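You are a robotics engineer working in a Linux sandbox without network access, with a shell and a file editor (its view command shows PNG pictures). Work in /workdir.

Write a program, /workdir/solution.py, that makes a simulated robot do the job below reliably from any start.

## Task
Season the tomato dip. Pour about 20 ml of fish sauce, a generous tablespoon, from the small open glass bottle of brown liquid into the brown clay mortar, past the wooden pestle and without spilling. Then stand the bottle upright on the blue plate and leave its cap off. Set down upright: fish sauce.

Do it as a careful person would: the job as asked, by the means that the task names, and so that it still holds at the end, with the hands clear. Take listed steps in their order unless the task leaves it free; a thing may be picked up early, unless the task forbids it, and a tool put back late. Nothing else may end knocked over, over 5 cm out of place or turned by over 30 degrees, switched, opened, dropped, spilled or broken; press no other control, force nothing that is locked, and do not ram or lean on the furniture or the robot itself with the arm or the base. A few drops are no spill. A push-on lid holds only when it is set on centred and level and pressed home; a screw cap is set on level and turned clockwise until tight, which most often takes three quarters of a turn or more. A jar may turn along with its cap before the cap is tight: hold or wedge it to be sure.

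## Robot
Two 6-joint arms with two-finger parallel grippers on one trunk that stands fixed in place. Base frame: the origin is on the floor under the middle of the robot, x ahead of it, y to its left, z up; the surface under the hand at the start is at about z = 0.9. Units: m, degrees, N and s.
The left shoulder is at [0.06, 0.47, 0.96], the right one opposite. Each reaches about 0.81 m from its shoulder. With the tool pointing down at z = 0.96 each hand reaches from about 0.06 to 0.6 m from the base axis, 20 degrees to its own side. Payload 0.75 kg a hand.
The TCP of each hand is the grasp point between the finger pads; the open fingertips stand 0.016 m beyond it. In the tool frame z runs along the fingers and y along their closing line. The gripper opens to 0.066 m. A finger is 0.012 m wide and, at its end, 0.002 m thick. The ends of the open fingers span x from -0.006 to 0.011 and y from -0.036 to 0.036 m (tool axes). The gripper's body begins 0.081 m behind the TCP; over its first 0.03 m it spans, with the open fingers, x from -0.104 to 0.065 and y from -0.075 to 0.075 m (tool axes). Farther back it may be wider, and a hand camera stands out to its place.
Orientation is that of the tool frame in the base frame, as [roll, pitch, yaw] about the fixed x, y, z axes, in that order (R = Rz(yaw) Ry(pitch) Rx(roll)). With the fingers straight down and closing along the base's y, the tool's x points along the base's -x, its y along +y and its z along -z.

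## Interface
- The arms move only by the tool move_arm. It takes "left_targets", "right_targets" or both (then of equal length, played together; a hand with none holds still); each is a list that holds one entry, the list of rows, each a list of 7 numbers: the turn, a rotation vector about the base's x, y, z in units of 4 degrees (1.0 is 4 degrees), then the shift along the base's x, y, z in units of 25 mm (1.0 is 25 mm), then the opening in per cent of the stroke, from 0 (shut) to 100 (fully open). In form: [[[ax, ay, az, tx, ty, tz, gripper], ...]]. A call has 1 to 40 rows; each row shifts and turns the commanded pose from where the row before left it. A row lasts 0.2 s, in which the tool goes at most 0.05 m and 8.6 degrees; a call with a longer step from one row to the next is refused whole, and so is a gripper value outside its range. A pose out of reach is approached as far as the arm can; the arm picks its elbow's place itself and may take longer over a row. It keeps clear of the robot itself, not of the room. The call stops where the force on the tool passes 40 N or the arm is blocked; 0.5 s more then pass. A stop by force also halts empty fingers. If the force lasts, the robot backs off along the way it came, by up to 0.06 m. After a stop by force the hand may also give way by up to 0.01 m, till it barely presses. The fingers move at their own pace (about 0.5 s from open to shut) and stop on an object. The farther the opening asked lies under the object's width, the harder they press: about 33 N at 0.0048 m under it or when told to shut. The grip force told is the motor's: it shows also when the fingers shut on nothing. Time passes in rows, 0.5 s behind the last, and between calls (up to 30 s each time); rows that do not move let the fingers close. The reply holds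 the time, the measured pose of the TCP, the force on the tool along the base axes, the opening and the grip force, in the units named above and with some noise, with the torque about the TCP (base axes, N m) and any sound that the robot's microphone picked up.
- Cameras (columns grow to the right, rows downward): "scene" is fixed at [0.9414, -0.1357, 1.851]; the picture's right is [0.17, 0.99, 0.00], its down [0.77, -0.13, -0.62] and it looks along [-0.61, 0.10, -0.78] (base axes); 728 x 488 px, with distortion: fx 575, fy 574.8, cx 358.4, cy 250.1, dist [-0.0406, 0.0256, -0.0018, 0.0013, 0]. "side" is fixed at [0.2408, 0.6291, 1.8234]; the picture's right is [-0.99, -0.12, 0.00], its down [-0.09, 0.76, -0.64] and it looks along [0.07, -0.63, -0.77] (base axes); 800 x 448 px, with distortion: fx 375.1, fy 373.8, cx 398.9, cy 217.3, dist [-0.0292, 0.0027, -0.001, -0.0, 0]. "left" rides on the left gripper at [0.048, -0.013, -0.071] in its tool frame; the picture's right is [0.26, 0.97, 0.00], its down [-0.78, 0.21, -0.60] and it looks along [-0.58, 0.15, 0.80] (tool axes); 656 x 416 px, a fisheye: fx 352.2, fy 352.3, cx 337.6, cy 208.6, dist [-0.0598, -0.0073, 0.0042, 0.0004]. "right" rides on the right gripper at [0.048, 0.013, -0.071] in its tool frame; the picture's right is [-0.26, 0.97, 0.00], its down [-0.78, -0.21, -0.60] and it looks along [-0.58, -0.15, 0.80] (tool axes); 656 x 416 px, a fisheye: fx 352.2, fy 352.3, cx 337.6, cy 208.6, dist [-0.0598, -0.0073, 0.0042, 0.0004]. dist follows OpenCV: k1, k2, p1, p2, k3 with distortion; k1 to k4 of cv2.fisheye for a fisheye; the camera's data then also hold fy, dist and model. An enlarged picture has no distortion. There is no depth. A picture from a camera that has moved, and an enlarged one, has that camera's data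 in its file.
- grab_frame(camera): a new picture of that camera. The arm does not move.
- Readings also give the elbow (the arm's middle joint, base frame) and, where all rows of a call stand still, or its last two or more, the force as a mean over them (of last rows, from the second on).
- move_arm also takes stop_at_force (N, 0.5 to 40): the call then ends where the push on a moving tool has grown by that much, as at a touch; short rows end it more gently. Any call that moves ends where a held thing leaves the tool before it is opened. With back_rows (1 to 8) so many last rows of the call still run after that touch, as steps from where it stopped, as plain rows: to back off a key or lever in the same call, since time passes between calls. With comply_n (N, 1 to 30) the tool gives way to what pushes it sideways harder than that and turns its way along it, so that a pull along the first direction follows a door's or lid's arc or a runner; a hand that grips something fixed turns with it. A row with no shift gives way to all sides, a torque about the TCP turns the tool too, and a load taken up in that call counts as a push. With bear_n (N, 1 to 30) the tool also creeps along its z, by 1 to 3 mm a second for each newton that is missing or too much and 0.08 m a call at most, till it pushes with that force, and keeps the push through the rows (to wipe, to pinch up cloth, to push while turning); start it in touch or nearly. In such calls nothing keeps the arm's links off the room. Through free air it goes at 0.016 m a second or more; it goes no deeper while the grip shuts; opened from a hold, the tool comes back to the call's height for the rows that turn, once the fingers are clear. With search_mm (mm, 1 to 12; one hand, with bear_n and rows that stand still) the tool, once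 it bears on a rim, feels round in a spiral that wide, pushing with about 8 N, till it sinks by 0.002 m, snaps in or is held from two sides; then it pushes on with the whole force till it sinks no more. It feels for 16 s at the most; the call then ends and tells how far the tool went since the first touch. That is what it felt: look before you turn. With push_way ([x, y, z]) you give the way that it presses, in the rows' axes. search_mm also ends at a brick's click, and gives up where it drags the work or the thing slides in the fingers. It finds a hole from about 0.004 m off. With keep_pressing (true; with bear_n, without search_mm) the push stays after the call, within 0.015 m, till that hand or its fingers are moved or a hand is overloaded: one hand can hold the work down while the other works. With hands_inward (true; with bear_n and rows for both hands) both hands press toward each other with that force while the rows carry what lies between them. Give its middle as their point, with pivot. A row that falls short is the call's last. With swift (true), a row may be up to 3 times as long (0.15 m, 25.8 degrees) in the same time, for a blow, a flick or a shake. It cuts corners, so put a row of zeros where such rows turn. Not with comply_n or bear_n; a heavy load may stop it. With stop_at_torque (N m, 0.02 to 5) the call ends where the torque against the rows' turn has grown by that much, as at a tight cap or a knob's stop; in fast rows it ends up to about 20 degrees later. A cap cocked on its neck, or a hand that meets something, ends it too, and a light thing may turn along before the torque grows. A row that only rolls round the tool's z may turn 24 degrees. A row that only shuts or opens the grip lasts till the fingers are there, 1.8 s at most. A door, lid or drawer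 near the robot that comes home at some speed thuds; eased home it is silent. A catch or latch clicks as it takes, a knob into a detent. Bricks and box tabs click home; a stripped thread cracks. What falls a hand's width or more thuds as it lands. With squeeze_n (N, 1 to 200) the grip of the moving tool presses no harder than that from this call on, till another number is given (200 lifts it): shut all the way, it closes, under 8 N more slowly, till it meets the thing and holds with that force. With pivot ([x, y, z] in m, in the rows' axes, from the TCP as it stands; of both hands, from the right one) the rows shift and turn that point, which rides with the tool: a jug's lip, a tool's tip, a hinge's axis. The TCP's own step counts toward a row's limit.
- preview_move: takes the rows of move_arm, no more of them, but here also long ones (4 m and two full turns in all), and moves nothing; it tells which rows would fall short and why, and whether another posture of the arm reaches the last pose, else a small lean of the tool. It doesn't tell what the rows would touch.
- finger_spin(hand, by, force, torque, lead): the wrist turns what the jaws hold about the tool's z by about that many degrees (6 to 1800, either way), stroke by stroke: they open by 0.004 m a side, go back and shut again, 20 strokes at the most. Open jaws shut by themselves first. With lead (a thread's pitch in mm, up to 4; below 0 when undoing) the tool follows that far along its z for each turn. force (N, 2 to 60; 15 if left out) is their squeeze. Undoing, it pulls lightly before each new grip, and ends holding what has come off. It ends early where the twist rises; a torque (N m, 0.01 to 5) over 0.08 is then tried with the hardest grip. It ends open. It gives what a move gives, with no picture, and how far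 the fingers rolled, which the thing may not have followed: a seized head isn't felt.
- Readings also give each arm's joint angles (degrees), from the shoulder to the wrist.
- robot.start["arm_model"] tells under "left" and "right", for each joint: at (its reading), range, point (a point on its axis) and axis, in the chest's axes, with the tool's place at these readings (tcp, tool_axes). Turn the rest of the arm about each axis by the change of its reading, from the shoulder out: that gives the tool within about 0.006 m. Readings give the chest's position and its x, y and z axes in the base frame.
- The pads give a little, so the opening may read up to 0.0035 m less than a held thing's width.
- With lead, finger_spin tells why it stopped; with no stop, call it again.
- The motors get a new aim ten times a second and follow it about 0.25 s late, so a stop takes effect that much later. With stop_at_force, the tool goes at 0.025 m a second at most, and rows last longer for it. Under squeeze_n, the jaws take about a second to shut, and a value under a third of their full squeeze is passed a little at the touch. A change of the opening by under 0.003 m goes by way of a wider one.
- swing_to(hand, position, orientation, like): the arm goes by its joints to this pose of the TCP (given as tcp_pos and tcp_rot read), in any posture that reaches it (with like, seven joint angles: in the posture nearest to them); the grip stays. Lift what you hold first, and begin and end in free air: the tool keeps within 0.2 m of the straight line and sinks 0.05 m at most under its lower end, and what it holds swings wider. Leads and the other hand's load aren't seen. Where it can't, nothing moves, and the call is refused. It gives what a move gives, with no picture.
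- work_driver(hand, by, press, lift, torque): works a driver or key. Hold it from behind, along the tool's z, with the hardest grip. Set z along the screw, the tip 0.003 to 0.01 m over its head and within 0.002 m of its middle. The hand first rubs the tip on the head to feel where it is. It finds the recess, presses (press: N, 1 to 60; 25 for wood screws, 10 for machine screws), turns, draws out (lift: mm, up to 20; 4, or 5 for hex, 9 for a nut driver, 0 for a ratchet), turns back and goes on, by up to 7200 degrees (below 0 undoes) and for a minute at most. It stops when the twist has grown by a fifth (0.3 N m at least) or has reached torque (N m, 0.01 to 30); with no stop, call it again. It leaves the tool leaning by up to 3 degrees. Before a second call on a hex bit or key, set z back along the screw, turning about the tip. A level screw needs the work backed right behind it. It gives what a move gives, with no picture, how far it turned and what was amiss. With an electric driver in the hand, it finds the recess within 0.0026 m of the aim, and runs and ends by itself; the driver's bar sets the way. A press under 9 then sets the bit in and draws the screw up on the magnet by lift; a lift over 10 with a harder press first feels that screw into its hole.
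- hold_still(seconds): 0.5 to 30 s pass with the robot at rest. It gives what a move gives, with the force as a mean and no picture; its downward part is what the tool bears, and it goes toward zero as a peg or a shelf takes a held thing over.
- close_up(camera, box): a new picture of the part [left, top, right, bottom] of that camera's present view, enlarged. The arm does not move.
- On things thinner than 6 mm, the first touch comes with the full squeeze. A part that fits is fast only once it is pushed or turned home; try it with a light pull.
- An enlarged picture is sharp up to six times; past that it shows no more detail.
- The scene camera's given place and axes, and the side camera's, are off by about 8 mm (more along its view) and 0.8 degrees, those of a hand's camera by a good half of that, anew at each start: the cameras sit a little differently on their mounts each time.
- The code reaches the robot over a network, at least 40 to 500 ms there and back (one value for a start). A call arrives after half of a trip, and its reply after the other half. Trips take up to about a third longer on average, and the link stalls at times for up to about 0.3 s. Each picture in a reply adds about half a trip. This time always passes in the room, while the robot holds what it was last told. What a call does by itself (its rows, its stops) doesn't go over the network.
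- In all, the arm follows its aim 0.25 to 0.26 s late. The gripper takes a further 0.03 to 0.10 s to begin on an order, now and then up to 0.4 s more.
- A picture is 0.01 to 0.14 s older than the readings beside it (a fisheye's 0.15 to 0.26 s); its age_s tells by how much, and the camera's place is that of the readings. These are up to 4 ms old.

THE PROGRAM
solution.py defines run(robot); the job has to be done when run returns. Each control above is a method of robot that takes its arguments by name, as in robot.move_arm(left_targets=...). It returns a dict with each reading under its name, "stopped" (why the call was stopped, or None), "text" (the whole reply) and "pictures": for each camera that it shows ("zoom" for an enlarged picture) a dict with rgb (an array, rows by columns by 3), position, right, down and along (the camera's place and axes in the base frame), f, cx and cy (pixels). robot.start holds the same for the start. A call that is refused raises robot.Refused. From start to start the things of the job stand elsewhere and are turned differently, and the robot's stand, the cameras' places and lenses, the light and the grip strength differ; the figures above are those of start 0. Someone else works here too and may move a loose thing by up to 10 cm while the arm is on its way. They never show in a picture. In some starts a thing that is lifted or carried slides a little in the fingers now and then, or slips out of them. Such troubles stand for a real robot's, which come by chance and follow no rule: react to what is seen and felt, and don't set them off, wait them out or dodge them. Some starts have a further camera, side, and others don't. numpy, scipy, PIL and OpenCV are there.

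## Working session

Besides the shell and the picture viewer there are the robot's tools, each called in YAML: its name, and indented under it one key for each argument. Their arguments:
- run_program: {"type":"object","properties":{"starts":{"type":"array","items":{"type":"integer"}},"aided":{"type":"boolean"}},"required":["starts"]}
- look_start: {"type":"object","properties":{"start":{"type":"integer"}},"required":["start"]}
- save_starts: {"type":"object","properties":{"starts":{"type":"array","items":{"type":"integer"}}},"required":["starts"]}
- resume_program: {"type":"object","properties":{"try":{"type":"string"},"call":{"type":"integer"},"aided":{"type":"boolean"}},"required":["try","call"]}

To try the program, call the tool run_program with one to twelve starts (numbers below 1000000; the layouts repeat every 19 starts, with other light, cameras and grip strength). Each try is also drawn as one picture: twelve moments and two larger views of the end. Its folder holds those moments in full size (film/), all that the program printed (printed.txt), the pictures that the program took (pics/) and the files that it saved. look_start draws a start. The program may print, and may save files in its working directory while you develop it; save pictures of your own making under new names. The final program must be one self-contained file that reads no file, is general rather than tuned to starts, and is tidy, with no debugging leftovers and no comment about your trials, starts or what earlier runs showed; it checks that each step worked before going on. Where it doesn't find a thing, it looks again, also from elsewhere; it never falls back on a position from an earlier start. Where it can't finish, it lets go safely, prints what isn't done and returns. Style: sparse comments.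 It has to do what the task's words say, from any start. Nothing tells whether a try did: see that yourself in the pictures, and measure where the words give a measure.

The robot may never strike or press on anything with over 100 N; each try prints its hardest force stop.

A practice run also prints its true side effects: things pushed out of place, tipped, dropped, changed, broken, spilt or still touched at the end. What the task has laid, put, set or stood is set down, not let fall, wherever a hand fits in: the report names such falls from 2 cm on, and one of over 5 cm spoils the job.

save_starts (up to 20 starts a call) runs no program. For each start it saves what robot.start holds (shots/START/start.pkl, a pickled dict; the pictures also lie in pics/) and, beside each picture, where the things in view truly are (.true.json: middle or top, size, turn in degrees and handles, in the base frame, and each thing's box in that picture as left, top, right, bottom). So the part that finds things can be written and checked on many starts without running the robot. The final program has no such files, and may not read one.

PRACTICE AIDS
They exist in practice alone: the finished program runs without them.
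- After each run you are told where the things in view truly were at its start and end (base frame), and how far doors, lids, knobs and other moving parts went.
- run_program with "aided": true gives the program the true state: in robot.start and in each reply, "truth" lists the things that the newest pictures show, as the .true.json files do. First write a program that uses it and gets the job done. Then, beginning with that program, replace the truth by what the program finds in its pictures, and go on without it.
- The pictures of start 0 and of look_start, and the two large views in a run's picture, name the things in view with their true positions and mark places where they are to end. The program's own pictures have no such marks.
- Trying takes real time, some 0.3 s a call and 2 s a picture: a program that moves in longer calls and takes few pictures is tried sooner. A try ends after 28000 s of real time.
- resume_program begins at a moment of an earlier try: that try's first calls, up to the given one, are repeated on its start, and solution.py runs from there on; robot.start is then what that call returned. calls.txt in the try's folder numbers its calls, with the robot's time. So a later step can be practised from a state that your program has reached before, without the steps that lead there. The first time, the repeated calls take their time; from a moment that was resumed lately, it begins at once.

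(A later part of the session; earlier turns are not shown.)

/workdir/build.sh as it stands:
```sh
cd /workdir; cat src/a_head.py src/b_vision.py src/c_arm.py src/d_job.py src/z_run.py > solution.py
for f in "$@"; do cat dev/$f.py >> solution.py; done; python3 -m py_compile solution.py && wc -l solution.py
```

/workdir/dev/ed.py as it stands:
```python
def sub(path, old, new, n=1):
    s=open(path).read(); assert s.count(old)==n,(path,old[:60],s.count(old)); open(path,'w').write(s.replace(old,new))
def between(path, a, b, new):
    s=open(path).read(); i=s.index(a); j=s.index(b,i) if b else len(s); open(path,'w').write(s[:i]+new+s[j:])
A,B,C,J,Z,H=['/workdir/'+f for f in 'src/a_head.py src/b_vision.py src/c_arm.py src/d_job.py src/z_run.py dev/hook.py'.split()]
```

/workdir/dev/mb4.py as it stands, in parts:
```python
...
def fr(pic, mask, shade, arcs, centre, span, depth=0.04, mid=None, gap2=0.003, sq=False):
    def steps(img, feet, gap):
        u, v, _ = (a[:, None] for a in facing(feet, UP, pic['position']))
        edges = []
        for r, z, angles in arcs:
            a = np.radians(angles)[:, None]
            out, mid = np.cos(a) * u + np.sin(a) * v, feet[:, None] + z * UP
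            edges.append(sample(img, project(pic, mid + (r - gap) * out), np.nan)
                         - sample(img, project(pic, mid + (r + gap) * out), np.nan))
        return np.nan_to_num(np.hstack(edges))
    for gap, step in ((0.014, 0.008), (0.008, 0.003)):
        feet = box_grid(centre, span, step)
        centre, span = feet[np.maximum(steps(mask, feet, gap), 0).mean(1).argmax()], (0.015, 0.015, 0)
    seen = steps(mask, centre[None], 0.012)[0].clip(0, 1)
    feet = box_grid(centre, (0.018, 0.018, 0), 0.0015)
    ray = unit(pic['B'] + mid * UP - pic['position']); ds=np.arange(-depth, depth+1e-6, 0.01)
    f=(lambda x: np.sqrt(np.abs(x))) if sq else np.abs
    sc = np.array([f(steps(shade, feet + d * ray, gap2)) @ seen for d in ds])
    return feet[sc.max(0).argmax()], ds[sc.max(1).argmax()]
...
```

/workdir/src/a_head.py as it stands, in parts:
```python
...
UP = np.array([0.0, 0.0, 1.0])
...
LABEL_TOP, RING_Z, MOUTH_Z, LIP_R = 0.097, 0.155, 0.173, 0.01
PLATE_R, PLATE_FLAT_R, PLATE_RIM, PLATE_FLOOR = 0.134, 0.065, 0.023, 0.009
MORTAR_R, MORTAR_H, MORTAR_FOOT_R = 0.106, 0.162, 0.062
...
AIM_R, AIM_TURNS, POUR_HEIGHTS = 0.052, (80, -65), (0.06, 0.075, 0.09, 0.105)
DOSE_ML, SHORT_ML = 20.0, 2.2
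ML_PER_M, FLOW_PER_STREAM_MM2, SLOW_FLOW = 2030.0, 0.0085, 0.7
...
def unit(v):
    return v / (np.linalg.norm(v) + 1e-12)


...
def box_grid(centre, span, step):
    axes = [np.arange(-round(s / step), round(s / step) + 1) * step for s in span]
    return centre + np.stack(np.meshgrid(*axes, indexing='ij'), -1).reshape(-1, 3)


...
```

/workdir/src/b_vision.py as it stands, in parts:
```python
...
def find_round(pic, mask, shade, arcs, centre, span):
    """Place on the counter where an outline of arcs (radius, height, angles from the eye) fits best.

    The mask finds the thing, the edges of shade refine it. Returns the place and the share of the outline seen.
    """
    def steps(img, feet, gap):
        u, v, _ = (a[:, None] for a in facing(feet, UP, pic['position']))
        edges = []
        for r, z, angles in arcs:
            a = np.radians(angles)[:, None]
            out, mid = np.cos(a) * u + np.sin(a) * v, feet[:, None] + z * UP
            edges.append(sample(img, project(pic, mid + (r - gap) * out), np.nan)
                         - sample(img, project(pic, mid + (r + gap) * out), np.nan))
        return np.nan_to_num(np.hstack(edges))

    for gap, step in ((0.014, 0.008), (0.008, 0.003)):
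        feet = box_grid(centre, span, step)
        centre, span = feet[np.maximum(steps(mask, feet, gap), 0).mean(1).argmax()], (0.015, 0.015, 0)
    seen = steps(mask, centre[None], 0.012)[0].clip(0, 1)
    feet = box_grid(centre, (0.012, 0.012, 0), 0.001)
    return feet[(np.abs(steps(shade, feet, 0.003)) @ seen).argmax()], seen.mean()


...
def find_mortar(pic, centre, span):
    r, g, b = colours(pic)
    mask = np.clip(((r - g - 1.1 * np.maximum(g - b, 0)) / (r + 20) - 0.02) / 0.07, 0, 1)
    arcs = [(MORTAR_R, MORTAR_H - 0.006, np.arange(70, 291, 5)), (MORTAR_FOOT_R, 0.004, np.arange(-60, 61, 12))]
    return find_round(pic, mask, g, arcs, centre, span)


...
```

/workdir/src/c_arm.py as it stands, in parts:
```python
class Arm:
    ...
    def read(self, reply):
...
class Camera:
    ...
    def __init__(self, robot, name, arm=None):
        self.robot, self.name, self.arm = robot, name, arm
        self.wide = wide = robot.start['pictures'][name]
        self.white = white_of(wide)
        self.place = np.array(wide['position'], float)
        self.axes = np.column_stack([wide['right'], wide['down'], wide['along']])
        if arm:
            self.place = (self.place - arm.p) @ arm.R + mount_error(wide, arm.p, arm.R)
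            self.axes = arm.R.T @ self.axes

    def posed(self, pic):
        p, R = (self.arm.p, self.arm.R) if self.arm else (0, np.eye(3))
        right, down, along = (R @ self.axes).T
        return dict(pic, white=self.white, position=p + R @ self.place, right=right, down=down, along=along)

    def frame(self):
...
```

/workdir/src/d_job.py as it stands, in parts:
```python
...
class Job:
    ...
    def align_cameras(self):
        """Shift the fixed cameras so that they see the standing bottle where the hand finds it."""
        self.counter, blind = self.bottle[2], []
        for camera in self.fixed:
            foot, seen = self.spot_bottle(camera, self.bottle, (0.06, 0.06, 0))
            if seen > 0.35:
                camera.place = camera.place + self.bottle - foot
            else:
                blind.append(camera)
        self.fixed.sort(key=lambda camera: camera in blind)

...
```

```bash
cd /workdir && cp -r src old/src_019 && python3 - <<'E'
exec(open('/workdir/dev/ed.py').read())
sub(B,"""    feet = box_grid(centre, (0.012, 0.012, 0), 0.001)
    return feet[(np.abs(steps(shade, feet, 0.003)) @ seen).argmax()], seen.mean()
""","""    feet = box_grid(centre, (0.018, 0.018, 0), 0.0015)
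    sharp = [np.abs(steps(shade, feet + d * pic['unsure'], 0.003)) @ seen for d in np.linspace(-0.04, 0.04, 9)]
    return feet[np.max(sharp, 0).argmax()], seen.mean()
""")
sub(B,"arcs = [(MORTAR_R, MORTAR_H - 0.006, np.arange(70, 291, 5)), (MORTAR_FOOT_R, 0.004, np.arange(-60, 61, 12))]","arcs = [(MORTAR_R - 0.002, MORTAR_H - 0.007, np.arange(70, 291, 5)), (MORTAR_FOOT_R, 0.004, np.arange(-60, 61, 12))]")
sub(A,"PLATE_FLOOR = 0.134,","PLATE_FLOOR = 0.135,")
sub(C,"""            self.axes = arm.R.T @ self.axes
""","""            self.axes = arm.R.T @ self.axes
        # The way along which the camera's place is least well known.
        self.unsure = self.axes[:, 2]
""")
sub(C,"""        return dict(pic, white=self.white, position=p + R @ self.place, right=right, down=down, along=along)
""","""        return dict(pic, white=self.white, position=p + R @ self.place, unsure=R @ self.unsure,
                    right=right, down=down, along=along)
""")
sub(J,"""                camera.place = camera.place + self.bottle - foot
""","""                camera.place = camera.place + self.bottle - foot
                camera.unsure = unit(self.bottle + 0.1 * UP - camera.place)
""")
E
cat > dev/ae.py <<'E'
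import sys,glob,re,numpy as np
np.set_printoptions(suppress=True,linewidth=200)
for d in sorted(sum([glob.glob(f'/workdir/runs/{a}_*') for a in sys.argv[1:]],[])):
    out={}; state='pick'; M=None
    for l in open(d+'/trace.txt'):
        m=re.search(r'sight  -> \(\[(.*?)\] \[(.*?)\]\).*TRUE \[(.*?)\] tilt (\d+)',l)
        if 'carry_to_mortar' in l: state='wait'
        if m:
            f,a,t=np.array(m[1].split(),float),np.array(m[2].split(),float),np.array(m[3].split(','),float)
            e=np.round((f+.0865*a-t)*1e3)
            if state=='pick' and t[2]<0.99: out['pick']=e
            elif state=='wait' and a[2]>.9: out.setdefault('wait',e)
            elif a[2]<.7: out.setdefault('pour',e)
        m=re.search(r'mortar \[(.*?)\] TRUE \[(.*?)\]',l)
        if m and state=='pick': M=np.round((np.array(m[1].split(),float)-np.array(m[2].split(','),float)+[0,0,.081])*1e3)
    if len(out)==3: print(d.split('/')[-1],'pick',out['pick'],'pour-pick',out['pour']-out['pick'],'pour-wait',out['pour']-out['wait'],'mortar-pick',M-out['pick'])
E
python3 dev/ae.py 028 029 027 026 025 024 023 022 021 020 019 2>&1
```

```text
Traceback (most recent call last):
  File "/workdir/dev/ae.py", line 5, in <module>
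    for l in open(d+'/trace.txt'):
             ~~~~^^^^^^^^^^^^^^^^
FileNotFoundError: [Errno 2] No such file or directory: '/workdir/runs/019_start105/trace.txt'
```

```bash
cd /workdir && sed -i "s/^    out={}; state/    if not glob.glob(d+'\/trace.txt'): continue\n    out={}; state/" dev/ae.py && python3 dev/ae.py 028 029 017 016 015 014 013 012 2>&1
```

```text
014_start27 pick [ -2. -10.   7.] pour-pick [1. 6. 1.] pour-wait [-1.  1.  2.] mortar-pick [-5. -3.  0.]
014_start63 pick [ 8. 17. -3.] pour-pick [-2. -7. -7.] pour-wait [ 0. -2. -7.] mortar-pick [  4. -12.   0.]
015_start40 pick [ 5.  2. -0.] pour-pick [-2. -1.  0.] pour-wait [ 0.  0. -4.] mortar-pick [ 2.  1. -1.]
015_start41 pick [ 6. -8. -5.] pour-pick [-1.  3.  1.] pour-wait [-1. -1. -4.] mortar-pick [ 1. -2.  0.]
015_start43 pick [  7. -25. -10.] pour-pick [-1.  4.  1.] pour-wait [-3. -4. -7.] mortar-pick [ 5. -4. -1.]
015_start45 pick [6. 7. 2.] pour-pick [-3. -2. -5.] pour-wait [-1. -1. -3.] mortar-pick [-1.  2.  0.]
015_start46 pick [  0. -10.   7.] pour-pick [1. 6. 1.] pour-wait [-1.  1.  2.] mortar-pick [-2. -3. -1.]
015_start48 pick [1. 2. 1.] pour-pick [-1. -1. -2.] pour-wait [ 0.  0. -2.] mortar-pick [ 0.  1. -1.]
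015_start49 pick [-10.  -4.   9.] pour-pick [ 3. -3. -6.] pour-wait [-2. -3.  3.] mortar-pick [-1. -3. -1.]
015_start8 pick [ -1. -10.   7.] pour-pick [1. 6. 0.] pour-wait [-1.  1.  1.] mortar-pick [ 3. -2.  0.]
016_start41 pick [ 6. -8. -5.] pour-pick [-2.  3.  2.] pour-wait [-2. -4. -3.] mortar-pick [ 1. -2.  0.]
016_start46 pick [  1. -10.   7.] pour-pick [0. 6. 1.] pour-wait [-1.  1.  3.] mortar-pick [-3. -3.  0.]
016_start49 pick [-10.  -4.   9.] pour-pick [ 4. -3. -6.] pour-wait [-2. -4.  3.] mortar-pick [ 0. -2. -1.]
016_start50 pick [-4. 18.  9.] pour-pick [ 1. -8. -1.] pour-wait [ 4. -3.  3.] mortar-pick [ 3. -7. -1.]
016_start52 pick [ 0. 11.  6.] pour-pick [ 0. -4.  0.] pour-wait [ 3. -1.  1.] mortar-pick [3. 8. 0.]
016_start53 pick [-1.  4.  3.] pour-pick [ 0. -1. -1.] pour-wait [ 1. -1.  1.] mortar-pick [ 2. -3.  0.]
016_start54 pick [  4. -16.  -6.] pour-pick [2. 1. 2.] pour-wait [-2. -2. -8.] mortar-pick [-2. -1.  0.]
016_start55 pick [-1. -9.  1.] pour-pick [-1. -1. -2.] pour-wait [-1. -2.  1.] mortar-pick [2. 4. 0.]
016_start56 pick [ 7.  5. -3.] pour-pick [-1.  0.  2.] pour-wait [ 1. -1. -2.] mortar-pick [ 0.  0. -1.]
016_start58 pick [ 5. 11.  2.] pour-pick [-1.  0.  0.] pour-wait [ 3.  1. -1.] mortar-pick [3. 5. 0.]
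017_start63 pick [ 8. 17. -2.] pour-pick [-3. -8. -7.] pour-wait [-2. -4. -6.] mortar-pick [  5. -11.   0.]
028_start100 pick [  9. -26.  -9.] pour-pick [-1.  4.  3.] pour-wait [-2. -5. -4.] mortar-pick [-2. -2.  0.]
028_start101 pick [ 6. 17. -5.] pour-pick [-1. -5. -4.] pour-wait [ 0. -1. -5.] mortar-pick [-1. -5.  0.]
028_start103 pick [ -0. -10.   7.] pour-pick [1. 4. 1.] pour-wait [ 1. -2.  4.] mortar-pick [-1. -4.  0.]
028_start105 pick [1. 2. 1.] pour-pick [-2. -1. -2.] pour-wait [-1. -1. -2.] mortar-pick [ 2.  2. -1.]
028_start107 pick [-3. 17.  9.] pour-pick [ 0. -5. -2.] pour-wait [ 4. -2.  3.] mortar-pick [ 3. -4. -1.]
028_start109 pick [ 0. 11.  6.] pour-pick [-1. -4. -1.] pour-wait [ 2. -1.  0.] mortar-pick [ 5. 15.  0.]
029_start100 pick [  8. -26. -10.] pour-pick [-1.  5.  1.] pour-wait [-4.  0. -5.] mortar-pick [-3. -2.  0.]
029_start101 pick [ 6. 17. -4.] pour-pick [ 0. -5. -4.] pour-wait [-1. -3. -6.] mortar-pick [-1. -4. -1.]
029_start103 pick [ -0. -10.   8.] pour-pick [ 1.  5. -1.] pour-wait [-5.  5. -2.] mortar-pick [-1. -4. -1.]
029_start105 pick [0. 2. 0.] pour-pick [ 1. -1.  0.] pour-wait [ 1. -1. -1.] mortar-pick [ 2.  0. -0.]
029_start109 pick [ 0. 11.  6.] pour-pick [ 1. -4.  0.] pour-wait [ 3. -3.  1.] mortar-pick [ 5. 15.  0.]
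029_start114 pick [-3. -4.  4.] pour-pick [-1. -2. -4.] pour-wait [-2. -3. -3.] mortar-pick [2. 9. 0.]
029_start115 pick [ 5. 12.  2.] pour-pick [-1. -2.  2.] pour-wait [3. 0. 3.] mortar-pick [-6.  2.  0.]
029_start122 pick [ -1. -10.   7.] pour-pick [1. 4. 0.] pour-wait [-1.  1.  1.] mortar-pick [-5.  5. -1.]
029_start57 pick [-3. -4.  5.] pour-pick [-2. -2. -4.] pour-wait [-2. -2. -2.] mortar-pick [-1.  3. -1.]
```

```bash
cd /workdir && python3 dev/sm.py 028; python3 dev/sm.py 018; grep -n -A22 'measure_dose' runs/028_start109/trace.txt | tail -60 | cut -c1-150
```

```text
028_start100: right again#16 hold#35(69/-1/1) hold#45(71/-4/1) =0.0 [7@85.1: 0.2 1.1 0.7 1.7 1.6 0.7 0.0 @86.0] est9.7 hold#99(73/-4/1) =9.7 [6@86.5: 1.1 0.6 0.7 1.2 @86.8] est15.7 =17.7 [6@86.7: 0.4 0.0 @86.8] est18.3 hold#178(74/-7/1) =17.7 [8@87.5: 0.5 1.4 @87.5] est20.5 hold#220(75/-9/2) =20.3 hold#231(79/-11/4) low2 
028_start101: left again#18 hold#42(67/0/1)  «The level does not show; going by the drops seen.»=0.0 ~[13@84.0: 0.9 1.3 0.9 0.0 0.0 0.5 2.3 3.1 @85.0] est14.0  «The level does not show; going by the drops seen.»=14.0 [7@85.5: 2.2 @85.5] est17.5 hold#157(73/1/2)  «The level does not show; going by the drops seen.»=17.5 [4@84.7: 1.2 @84.7] est19.6 hold#183(79/1/4)!  «The level does not show; going by the drops seen.»=19.6 low-4 
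028_start103: left hold#28(71/0/0) hold#35(150/-6/2)!  «The level does not show; going by the drops seen.»=0.0  «Trouble: the bottle slid in the fingers.»low-0 left hold#86(70/0/1) =0.0 ~[12@86.8: 1.1 1.5 1.9 1.2 0.6 0.9 1.2 @86.7] est11.1 =8.3 [7@87.2: 0.6 3.0 @87.8] est14.0 =13.0 [5@87.2: 1.5 0.0 @87.2] est15.4 =13.0 [6@87.5: 0.5 1.7 2.3 @88.0] est19.2 =17.1 hold#276(70/-3/0) [5@88.2: 1.4 @88.2] est19.2 hold#298(72/-4/1) =18.7 low-3 
028_start105: left again#18 hold#37(88/-2/1)! low-1 hold#80(70/0/1) =0.0 hold#93(72/-6/2) [8@85.1: 1.3 0.7 0.9 0.0 0.0 2.0 @86.0] est10.5 =10.4 hold#144(74/-10/4) [2@84.3: 1.0 0.4 0.8 1.0 @84.6] est17.0 hold#166(78/-11/6) =13.8 [9@85.0: 1.4 1.6 @85.1] est19.9 =21.5 hold#218(80/-12/8)! low-4 
028_start107: right again#17 hold#39(70/-1/2) hold#46(71/-3/1) =0.0 [5@84.5: 0.7 1.5 1.0 0.6 @85.1] est10.9 hold#83(73/-4/1) =5.3 [7@86.0: 1.9 1.9 @86.0] est16.1 hold#122(85/-5/2)! =14.2  «Trouble: the bottle slid in the fingers.»MOVED#127 hold#131(86/-7/2)! low-0 right hold#176(69/-1/1) hold#182(72/-7/2) =13.8 [5@86.0: 1.2 @86.0] est17.8 =16.4 hold#218(74/-10/6) [5@85.4: 0.8 @85.4] est18.9 hold#243(78/-12/8) =22.5 hold#251(80/-14/10)! low-6 
028_start109: right hold#35(69/-1/0) =0.0 hold#47(74/-6/0) [5@84.2: 0.5 1.9 0.6 0.0 0.8 0.3 0.0 @85.6] est11.2 =15.0 hold#94(80/-6/0)! [7@86.4: 1.0 0.0 @86.5] est17.7 hold#125(83/-6/3)! =16.0  «Trouble: the bottle slid in the fingers.»hold#137(85/-6/3)! low0 right hold#190(68/0/0) =16.0 [7@87.0: 1.9 @87.0] est21.2 hold#233(69/-3/1) =24.0 low-3 
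018_start100: right again#16 hold#36(69/0/1) =0.0 [7@84.6: 3.4 1.0 3.4 1.6 0.0 2.8 @86.2] est12.2 hold#94(74/-1/1) =15.2 ~[7@87.0: 1.8 2.0 @87.1] est19.0 =16.6 [4@86.7: 0.9 0.0 @86.7] est17.5 =17.1 hold#165(79/0/4) [7@87.7: 4.9 @87.7] est21.9 =21.7 low4 
018_start101: left again#18 hold#38(74/1/1) hold#46(78/1/3) =0.0 hold#52(85/1/6)! [7@84.4: 2.4 2.4 2.3 0.6 0.0 1.4 3.2 @86.0] est12.3 =19.9 low-4 
018_start102: left hold#27(68/0/1) hold#34(75/-1/3) =0.0 hold#40(78/-2/4) [7@84.9: 1.8 0.8 0.0 3.6 3.6 1.3 0.9 0.0 @85.6] est12.1 =9.1 [5@85.2: 0.5 0.0 2.6 2.9 @86.1] est15.1 =14.4 hold#132(80/-2/5)! [7@86.2: 1.8 3.5 @86.2] est19.7 hold#164(84/-2/7)! =17.5  «Trouble: the bottle slid in the fingers.»low-2 left hold#222(71/-1/0) =17.3 hold#235(79/-2/4) [6@86.0: 1.0 1.1 @86.0] est19.4 hold#265(83/-2/7)! =18.1 low-6 
018_start103: left hold#31(68/-1/1) =0.0 [8@85.4: 1.9 1.8 0.0 0.0 0.0 1.8 2.4 2.5 1.9 @86.5] est12.3 =17.5 hold#110(71/-5/1) [9@88.2: 1.2 1.4 @88.2] est20.0 =18.9 hold#155(81/-9/2)! low-3 
018_start104: right hold#32(67/1/0) =0.0 [6@84.6: 1.6 2.3 0.5 1.6 1.7 2.2 2.2 @85.3] est12.1 =9.5 [7@86.3: 3.3 2.4 @86.3] est15.2 =17.7 [5@86.6: 2.9 @86.6] est20.6 =20.7 low-6 
018_start105: left again#18 hold#40(69/0/0) hold#47(71/-6/2) =0.0 hold#53(72/-9/2) [6@84.2: 1.4 3.2 0.9 3.1 2.6 1.4 @85.4] est12.6 hold#93(77/-11/7) =25.2 low-1 
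018_start106: right again#15 hold#37(70/0/0) =0.0 ~[9@85.1: 2.9 1.7 2.4 0.0 0.0 ~2.0 2.1 3.3 @86.0] est14.4 =14.2 [7@86.4: 1.3 1.9 0.0 @86.8] est17.4 =16.6 [4@86.6: 2.1 @86.6] est18.7 =17.5 [4@86.3: 0.6 0.0 @86.3] est18.0 =17.3 [5@86.1: 0.5 1.5 @86.2] est19.2 =18.1 low-6 
018_start107: right again#16 hold#40(72/1/2) hold#50(150/-8/2)! NOLEVEL#53 NOLEVEL#56 NOLEVEL#59  «The level does not show; going by the drops seen.»=0.0  «Trouble: the bottle slid in the fingers.»UNSEEN#61 hold#61(140/-8/2)! MOVED#63 hold#67(150/-8/1)! low1 right hold#110(69/0/1) =0.0 [8@85.1: 1.8 0.0 0.0 3.3 @86.8] est5.1 =11.8 [5@87.3: 3.8 2.7 @87.3] est18.2 hold#194(74/-1/2) =21.5 low-4 
018_start108: right again#17 hold#43(86/14/12)! low15 hold#72(69/0/1) =0.0 [8@84.8: 1.5 2.9 4.0 1.8 1.1 0.0 @85.7] est11.2 hold#130(76/-5/1) =8.1 hold#135(79/-6/0)! [6@85.9: 1.6 0.0 3.6 4.7 @86.4] est17.9 =14.0  «Trouble: the bottle slid in the fingers.»MOVED#173 low-1 right hold#229(69/0/1) =13.8 [5@86.3: 0.5 3.3 @86.7] est17.6 hold#266(70/-3/0) =17.3 hold#271(74/-5/2) [7@87.4: 1.8 @87.4] est19.1 hold#299(90/-6/1)! =19.5 hold#306(98/-6/0)! low-3 
018_start109: right hold#35(67/2/0) hold#44(71/-5/1) =0.0 [8@85.6: 3.4 3.6 2.0 0.5 0.0 0.6 0.0 @86.2] est10.1 =18.1 low-3 
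133-[130 173.8] plan_aside () -> ([ 0.4724 -0.1113  0.9059] -20) 
134-[131 180.7] swing (left [ -0.1292  -8.0333  79.6278   0.1036 108.9059  -0.1957]) -> None q [ -0.2554  -6.7218  79.37    -0.1225 108.7506  -0.6946]
135-[137 190.8] sight  -> ([ 0.4735 -0.1096  0.9397] [-0.0049 -0.0086  1.    ]) [0.5556 0.8611 0.5   ] tcp [ 0.4795 -0.1123  1.0248] TRUE [0.473, -0.1
136-[137 190.8] measure_hold () -> False h 0.0851 out -0.0062 lean 3.2 w 0.048
137-[153 217.5] lower  -> None over floor 0.0001
138-[155 223.9] release () -> None at [ 0.4728 -0.1113  0.9061]
139-[157 231.2] swing (right [ -0.0351  -8.0399  79.6138  -0.107  108.9259  -0.1698]) -> None q [  0.0103  -6.707   79.4578   0.1985 108.6508  -0.4261
140-[158 231.2] find_mortar  -> ([ 0.475  -0.274   0.9059] 0.86879444) 
141-[158 231.2] locate  -> None mortar [ 0.475  -0.274   0.9059] TRUE [0.47, -0.3, 0.981] tilt 0 z [0.9, 1.062]
142-[159 231.2] find_mortar  -> ([ 0.475  -0.274   0.9059] 0.8645762) 
143-[160 231.2] find_mortar  -> ([ 0.464  -0.287   0.9059] 0.8857909) 
144-[160 231.2] locate_pestle () -> None 20
145-[161 231.2] find_plate  -> ([0.41   0.077  0.9059] 0.7818021) 
--
173:[199 289.7] measure_dose  -> None poured 16.0
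174-[200 289.7] find_mortar  -> ([ 0.476 -0.274  0.906] 0.86260986) 
175-[200 289.7] locate  -> None mortar [ 0.476 -0.274  0.906] TRUE [0.47, -0.3, 0.981] tilt 0 z [0.9, 1.062]
176-[200 289.7] has_moved ( mortar) -> False 
177-[202 297.9] sight  -> ([ 0.4806 -0.0532  1.0898] [-0.0211 -0.903   0.4291]) [0.8611 0.4167 0.5714] tcp [ 0.479  -0.1142  1.1193] TRUE [0.479, -0.1
178-[202 297.9] measure_hold () -> True h 0.0678 out 0.0003 lean 0.3 w 0.0491
179-[203 297.9] find_mortar  -> ([ 0.476 -0.274  0.906] 0.8101441) 
180-[203 297.9] locate  -> None mortar [ 0.476 -0.274  0.906] TRUE [0.47, -0.3, 0.981] tilt 0 z [0.9, 1.062]
181-[203 297.9] has_moved ( mortar) -> False 
182-[208 310.1] roll  -> None tilt 83.26 rows 23
183-[209 312.0] roll  -> None tilt 84.06 rows 5
184-[211 312.0] view_shifted  -> False 
185-[211 312.0] stream () -> 0.0000 tilt 84.06 TRUE [0.478, -0.138, 1.115] tilt 84 z [1.077, 1.153]
186-[212 314.8] roll  -> None tilt 84.86 rows 3
187-[214 314.8] view_shifted  -> False 
188-[214 314.8] stream () -> 0.0000 tilt 84.86 TRUE [0.478, -0.138, 1.115] tilt 85 z [1.078, 1.152]
189-[215 317.5] roll  -> None tilt 85.49 rows 3
190-[217 317.5] view_shifted  -> False 
191-[217 317.5] stream () -> 0.0000 tilt 85.49 TRUE [0.478, -0.138, 1.115] tilt 85 z [1.079, 1.151]
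192-[218 320.3] roll  -> None tilt 85.46 rows 3
193-[220 320.3] view_shifted  -> False 
194-[220 320.3] stream () -> 0.0000 tilt 85.46 TRUE [0.478, -0.138, 1.115] tilt 85 z [1.079, 1.15]
195-[221 323.1] roll  -> None tilt 86.24 rows 3
--
210:[235 341.6] measure_dose  -> None poured 24.0
211-[236 341.6] find_plate  -> ([0.41  0.076 0.906] 0.7780268) 
212-[236 341.6] locate  -> None plate [0.41  0.076 0.906] TRUE [0.41, 0.07, 0.912] tilt 0 z [0.9, 0.925]
213-[237 347.1] swing (left [ -0.1292  -8.0333  79.6278   0.1036 108.9059  -0.1957]) -> None q [ -0.3312  -6.721   79.3693   0.0971 108.7523  -0.2999]
214-[240 351.9] sight  -> ([0.4104 0.076  0.9499] [-0.0014 -0.0005  1.    ]) [0.8056 0.4722 0.5714] tcp [0.4131 0.0776 1.0187] TRUE [0.415, 0.067, 1.0
215-[240 351.9] measure_hold () -> True h 0.0688 out -0.0031 lean 0.7 w 0.0483
216-[241 351.9] find_plate  -> ([0.41  0.076 0.906] 0.66930044) 
217-[241 351.9] locate  -> None plate [0.41  0.076 0.906] TRUE [0.41, 0.07, 0.912] tilt 0 z [0.9, 0.925]
218-[241 351.9] has_moved ( plate) -> False 
219-[254 375.0] lower  -> None over floor -0.0032
220-[256 381.6] release () -> None at [0.4107 0.0776 0.9119]
221-[258 387.8] swing (right [ -0.0351  -8.0399  79.6138  -0.107  108.9259  -0.1698]) -> None q [  0.2575  -6.7199  80.3271  -0.1201 108.6921  -0.3807
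222-[259 387.8] find_plate  -> ([0.41  0.076 0.906] 0.7664811) 
223-[259 387.8] locate  -> None plate [0.41  0.076 0.906] TRUE [0.41, 0.07, 0.912] tilt 0 z [0.9, 0.925]
224-[261 387.8] spot_bottle scene ([0.4112 0.0729 0.9059] 0.9643) [0.3611 0.6111 0.9643]
225-[261 387.8] locate  -> None bottle [0.4112 0.0729 0.9059] TRUE [0.415, 0.069, 0.993] tilt 0 z [0.906, 1.079]
226-Poured 24.0 ml; the bottle stands on the plate.
227-[262 391.8] swing (right [21.189  21.5087 49.1508 23.616  98.8055 79.2039]) -> None q [21.0056 21.5133 50.2808 23.2952 98.9165 78.9462]
228-[264 393.9] swing (right [ 4.4388 10.3541 62.5489 41.369  93.0272 78.191 ]) -> None q [ 4.7969 12.1805 62.4517 40.6829 93.0333 78.4695]
229-[266 395.9] swing (right [-4.3064 23.7464 58.1969 52.0249 94.5214 88.9126]) -> None q [-4.128  23.6659 59.2225 51.2153 94.2862 88.7379]
230-[268 398.7] swing (right [ -0.0351  -8.0399  79.6138  -0.107  108.9259  -0.1698]) -> None q [ -0.1414  -6.8578  79.6693   0.0015 108.5885   0.0591
231-END 268 398.7 cpu 14.170219146
```

```bash
cd /workdir && python3 - <<'E'
import glob,re,numpy as np
for d in sorted(glob.glob('runs/028_*')+glob.glob('runs/018_*')):
    inc=[];dt=[];last=None
    for l in open(d+'/trace.txt'):
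        m=re.match(r'\[ *\d+ +([\d.]+)\] roll  -> None tilt ([\d.]+) rows (\d+)',l)
        if m:
            t,a=float(m[1]),float(m[2])
            if m[3]=='3' and last and 0<t-last[0]<6: inc.append(round(a-last[1],1)); dt.append(t-last[0])
            last=t,a
    print(d[5:],round(np.median(dt),1),*inc[:30])
E
```

```text
018_start100 1.8 0.3 0.8 0.2 0.6 0.2 0.4 0.5 0.6 0.7 0.3 0.5 0.5 0.2 0.8 0.5 0.2 0.7 0.3 0.5 0.5 0.7 0.3 0.8
018_start101 1.7 0.5 0.2 0.6 0.6 0.0 0.6 0.0 0.6 0.7
018_start102 1.4 0.7 0.6 0.0 0.6 0.5 0.8 0.0 0.5 0.6 0.0 0.6 0.8 0.2 0.8 0.5 0.3 0.5 0.4 0.4 0.6 0.0 0.8 0.6 0.0 0.6
018_start103 1.6 0.5 0.5 0.6 0.1 0.5 0.6 0.6 0.4 0.0 0.7 0.0 1.0 0.1 0.7 0.2 0.8 0.2 0.8
018_start104 1.9 0.4 0.8 0.5 0.4 0.4 0.6 0.3 1.1 0.5 0.2 0.5 0.9 0.8 0.2 0.9 0.2
018_start105 2.3 0.8 0.3 0.8 0.6 0.4 0.4 0.7
018_start106 1.8 0.1 0.5 0.8 0.0 0.6 0.5 0.5 0.7 0.4 0.7 0.0 0.8 -0.0 0.5 0.5 0.6 0.4 0.6 0.4 0.9 0.4 0.6 0.7 0.8 0.3 0.0 0.9
018_start107 3.1 0.2 0.5 0.6 0.8 0.1 0.3 0.4 0.4 1.2 0.8 0.6 0.3 0.8
018_start108 1.6 0.2 0.7 0.3 0.5 0.4 0.5 0.4 0.9 0.2 0.7 0.2 0.6 0.9 0.5 0.5 0.6 0.3 0.5 0.4 0.5 0.7 0.1 0.8 0.0 0.7
018_start109 2.8 0.2 0.2 1.0 0.6 0.0 0.8 0.9 0.2 0.2
028_start100 1.8 0.3 0.7 0.5 0.6 0.5 0.6 0.1 0.6 0.8 0.0 0.6 0.5 0.7 0.2 0.2 0.9 0.3 0.6 0.4 0.4 0.5 0.3 0.6 0.2 0.8 0.3
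028_start101 1.7 0.5 0.0 0.7 0.5 0.4 0.3 0.4 0.1 0.9 0.4 0.4 0.9 0.0 0.7 0.6 0.5 0.3 0.6 0.3 0.5 0.7 0.5 0.3 0.8
028_start103 1.6 0.0 0.8 0.5 0.1 0.7 0.3 0.3 0.3 0.6 0.2 1.0 0.0 0.7 0.0 0.7 0.5 0.0 0.7 0.6 0.0 0.8 0.6 0.2 0.3 0.9 0.1 0.6 0.4 0.1 1.0
028_start105 2.3 0.8 0.1 0.9 0.4 0.2 0.3 0.6 0.5 0.5 0.9 0.2 0.7 -0.1 0.6 0.6 0.5 0.4 0.4 0.2
028_start107 3.1 0.1 0.3 0.7 0.7 0.5 0.1 1.0 -0.1 0.9 0.4 0.3 0.3 0.3 0.2 0.7 0.2 0.8 0.2 0.7
028_start109 2.8 0.6 0.8 0.0 0.7 0.7 0.2 0.4 0.8 0.2 0.2 1.0 0.3 0.3 0.8 0.6 -0.0 0.8 -0.0 0.8
```

```bash
cd /workdir && sed -i 's/DOSE_ML, SHORT_ML = 20.0, 2.2/DOSE_ML, SHORT_ML = 20.0, 2.5/' src/a_head.py && sh build.sh hook
```

```text
1204 solution.py
```

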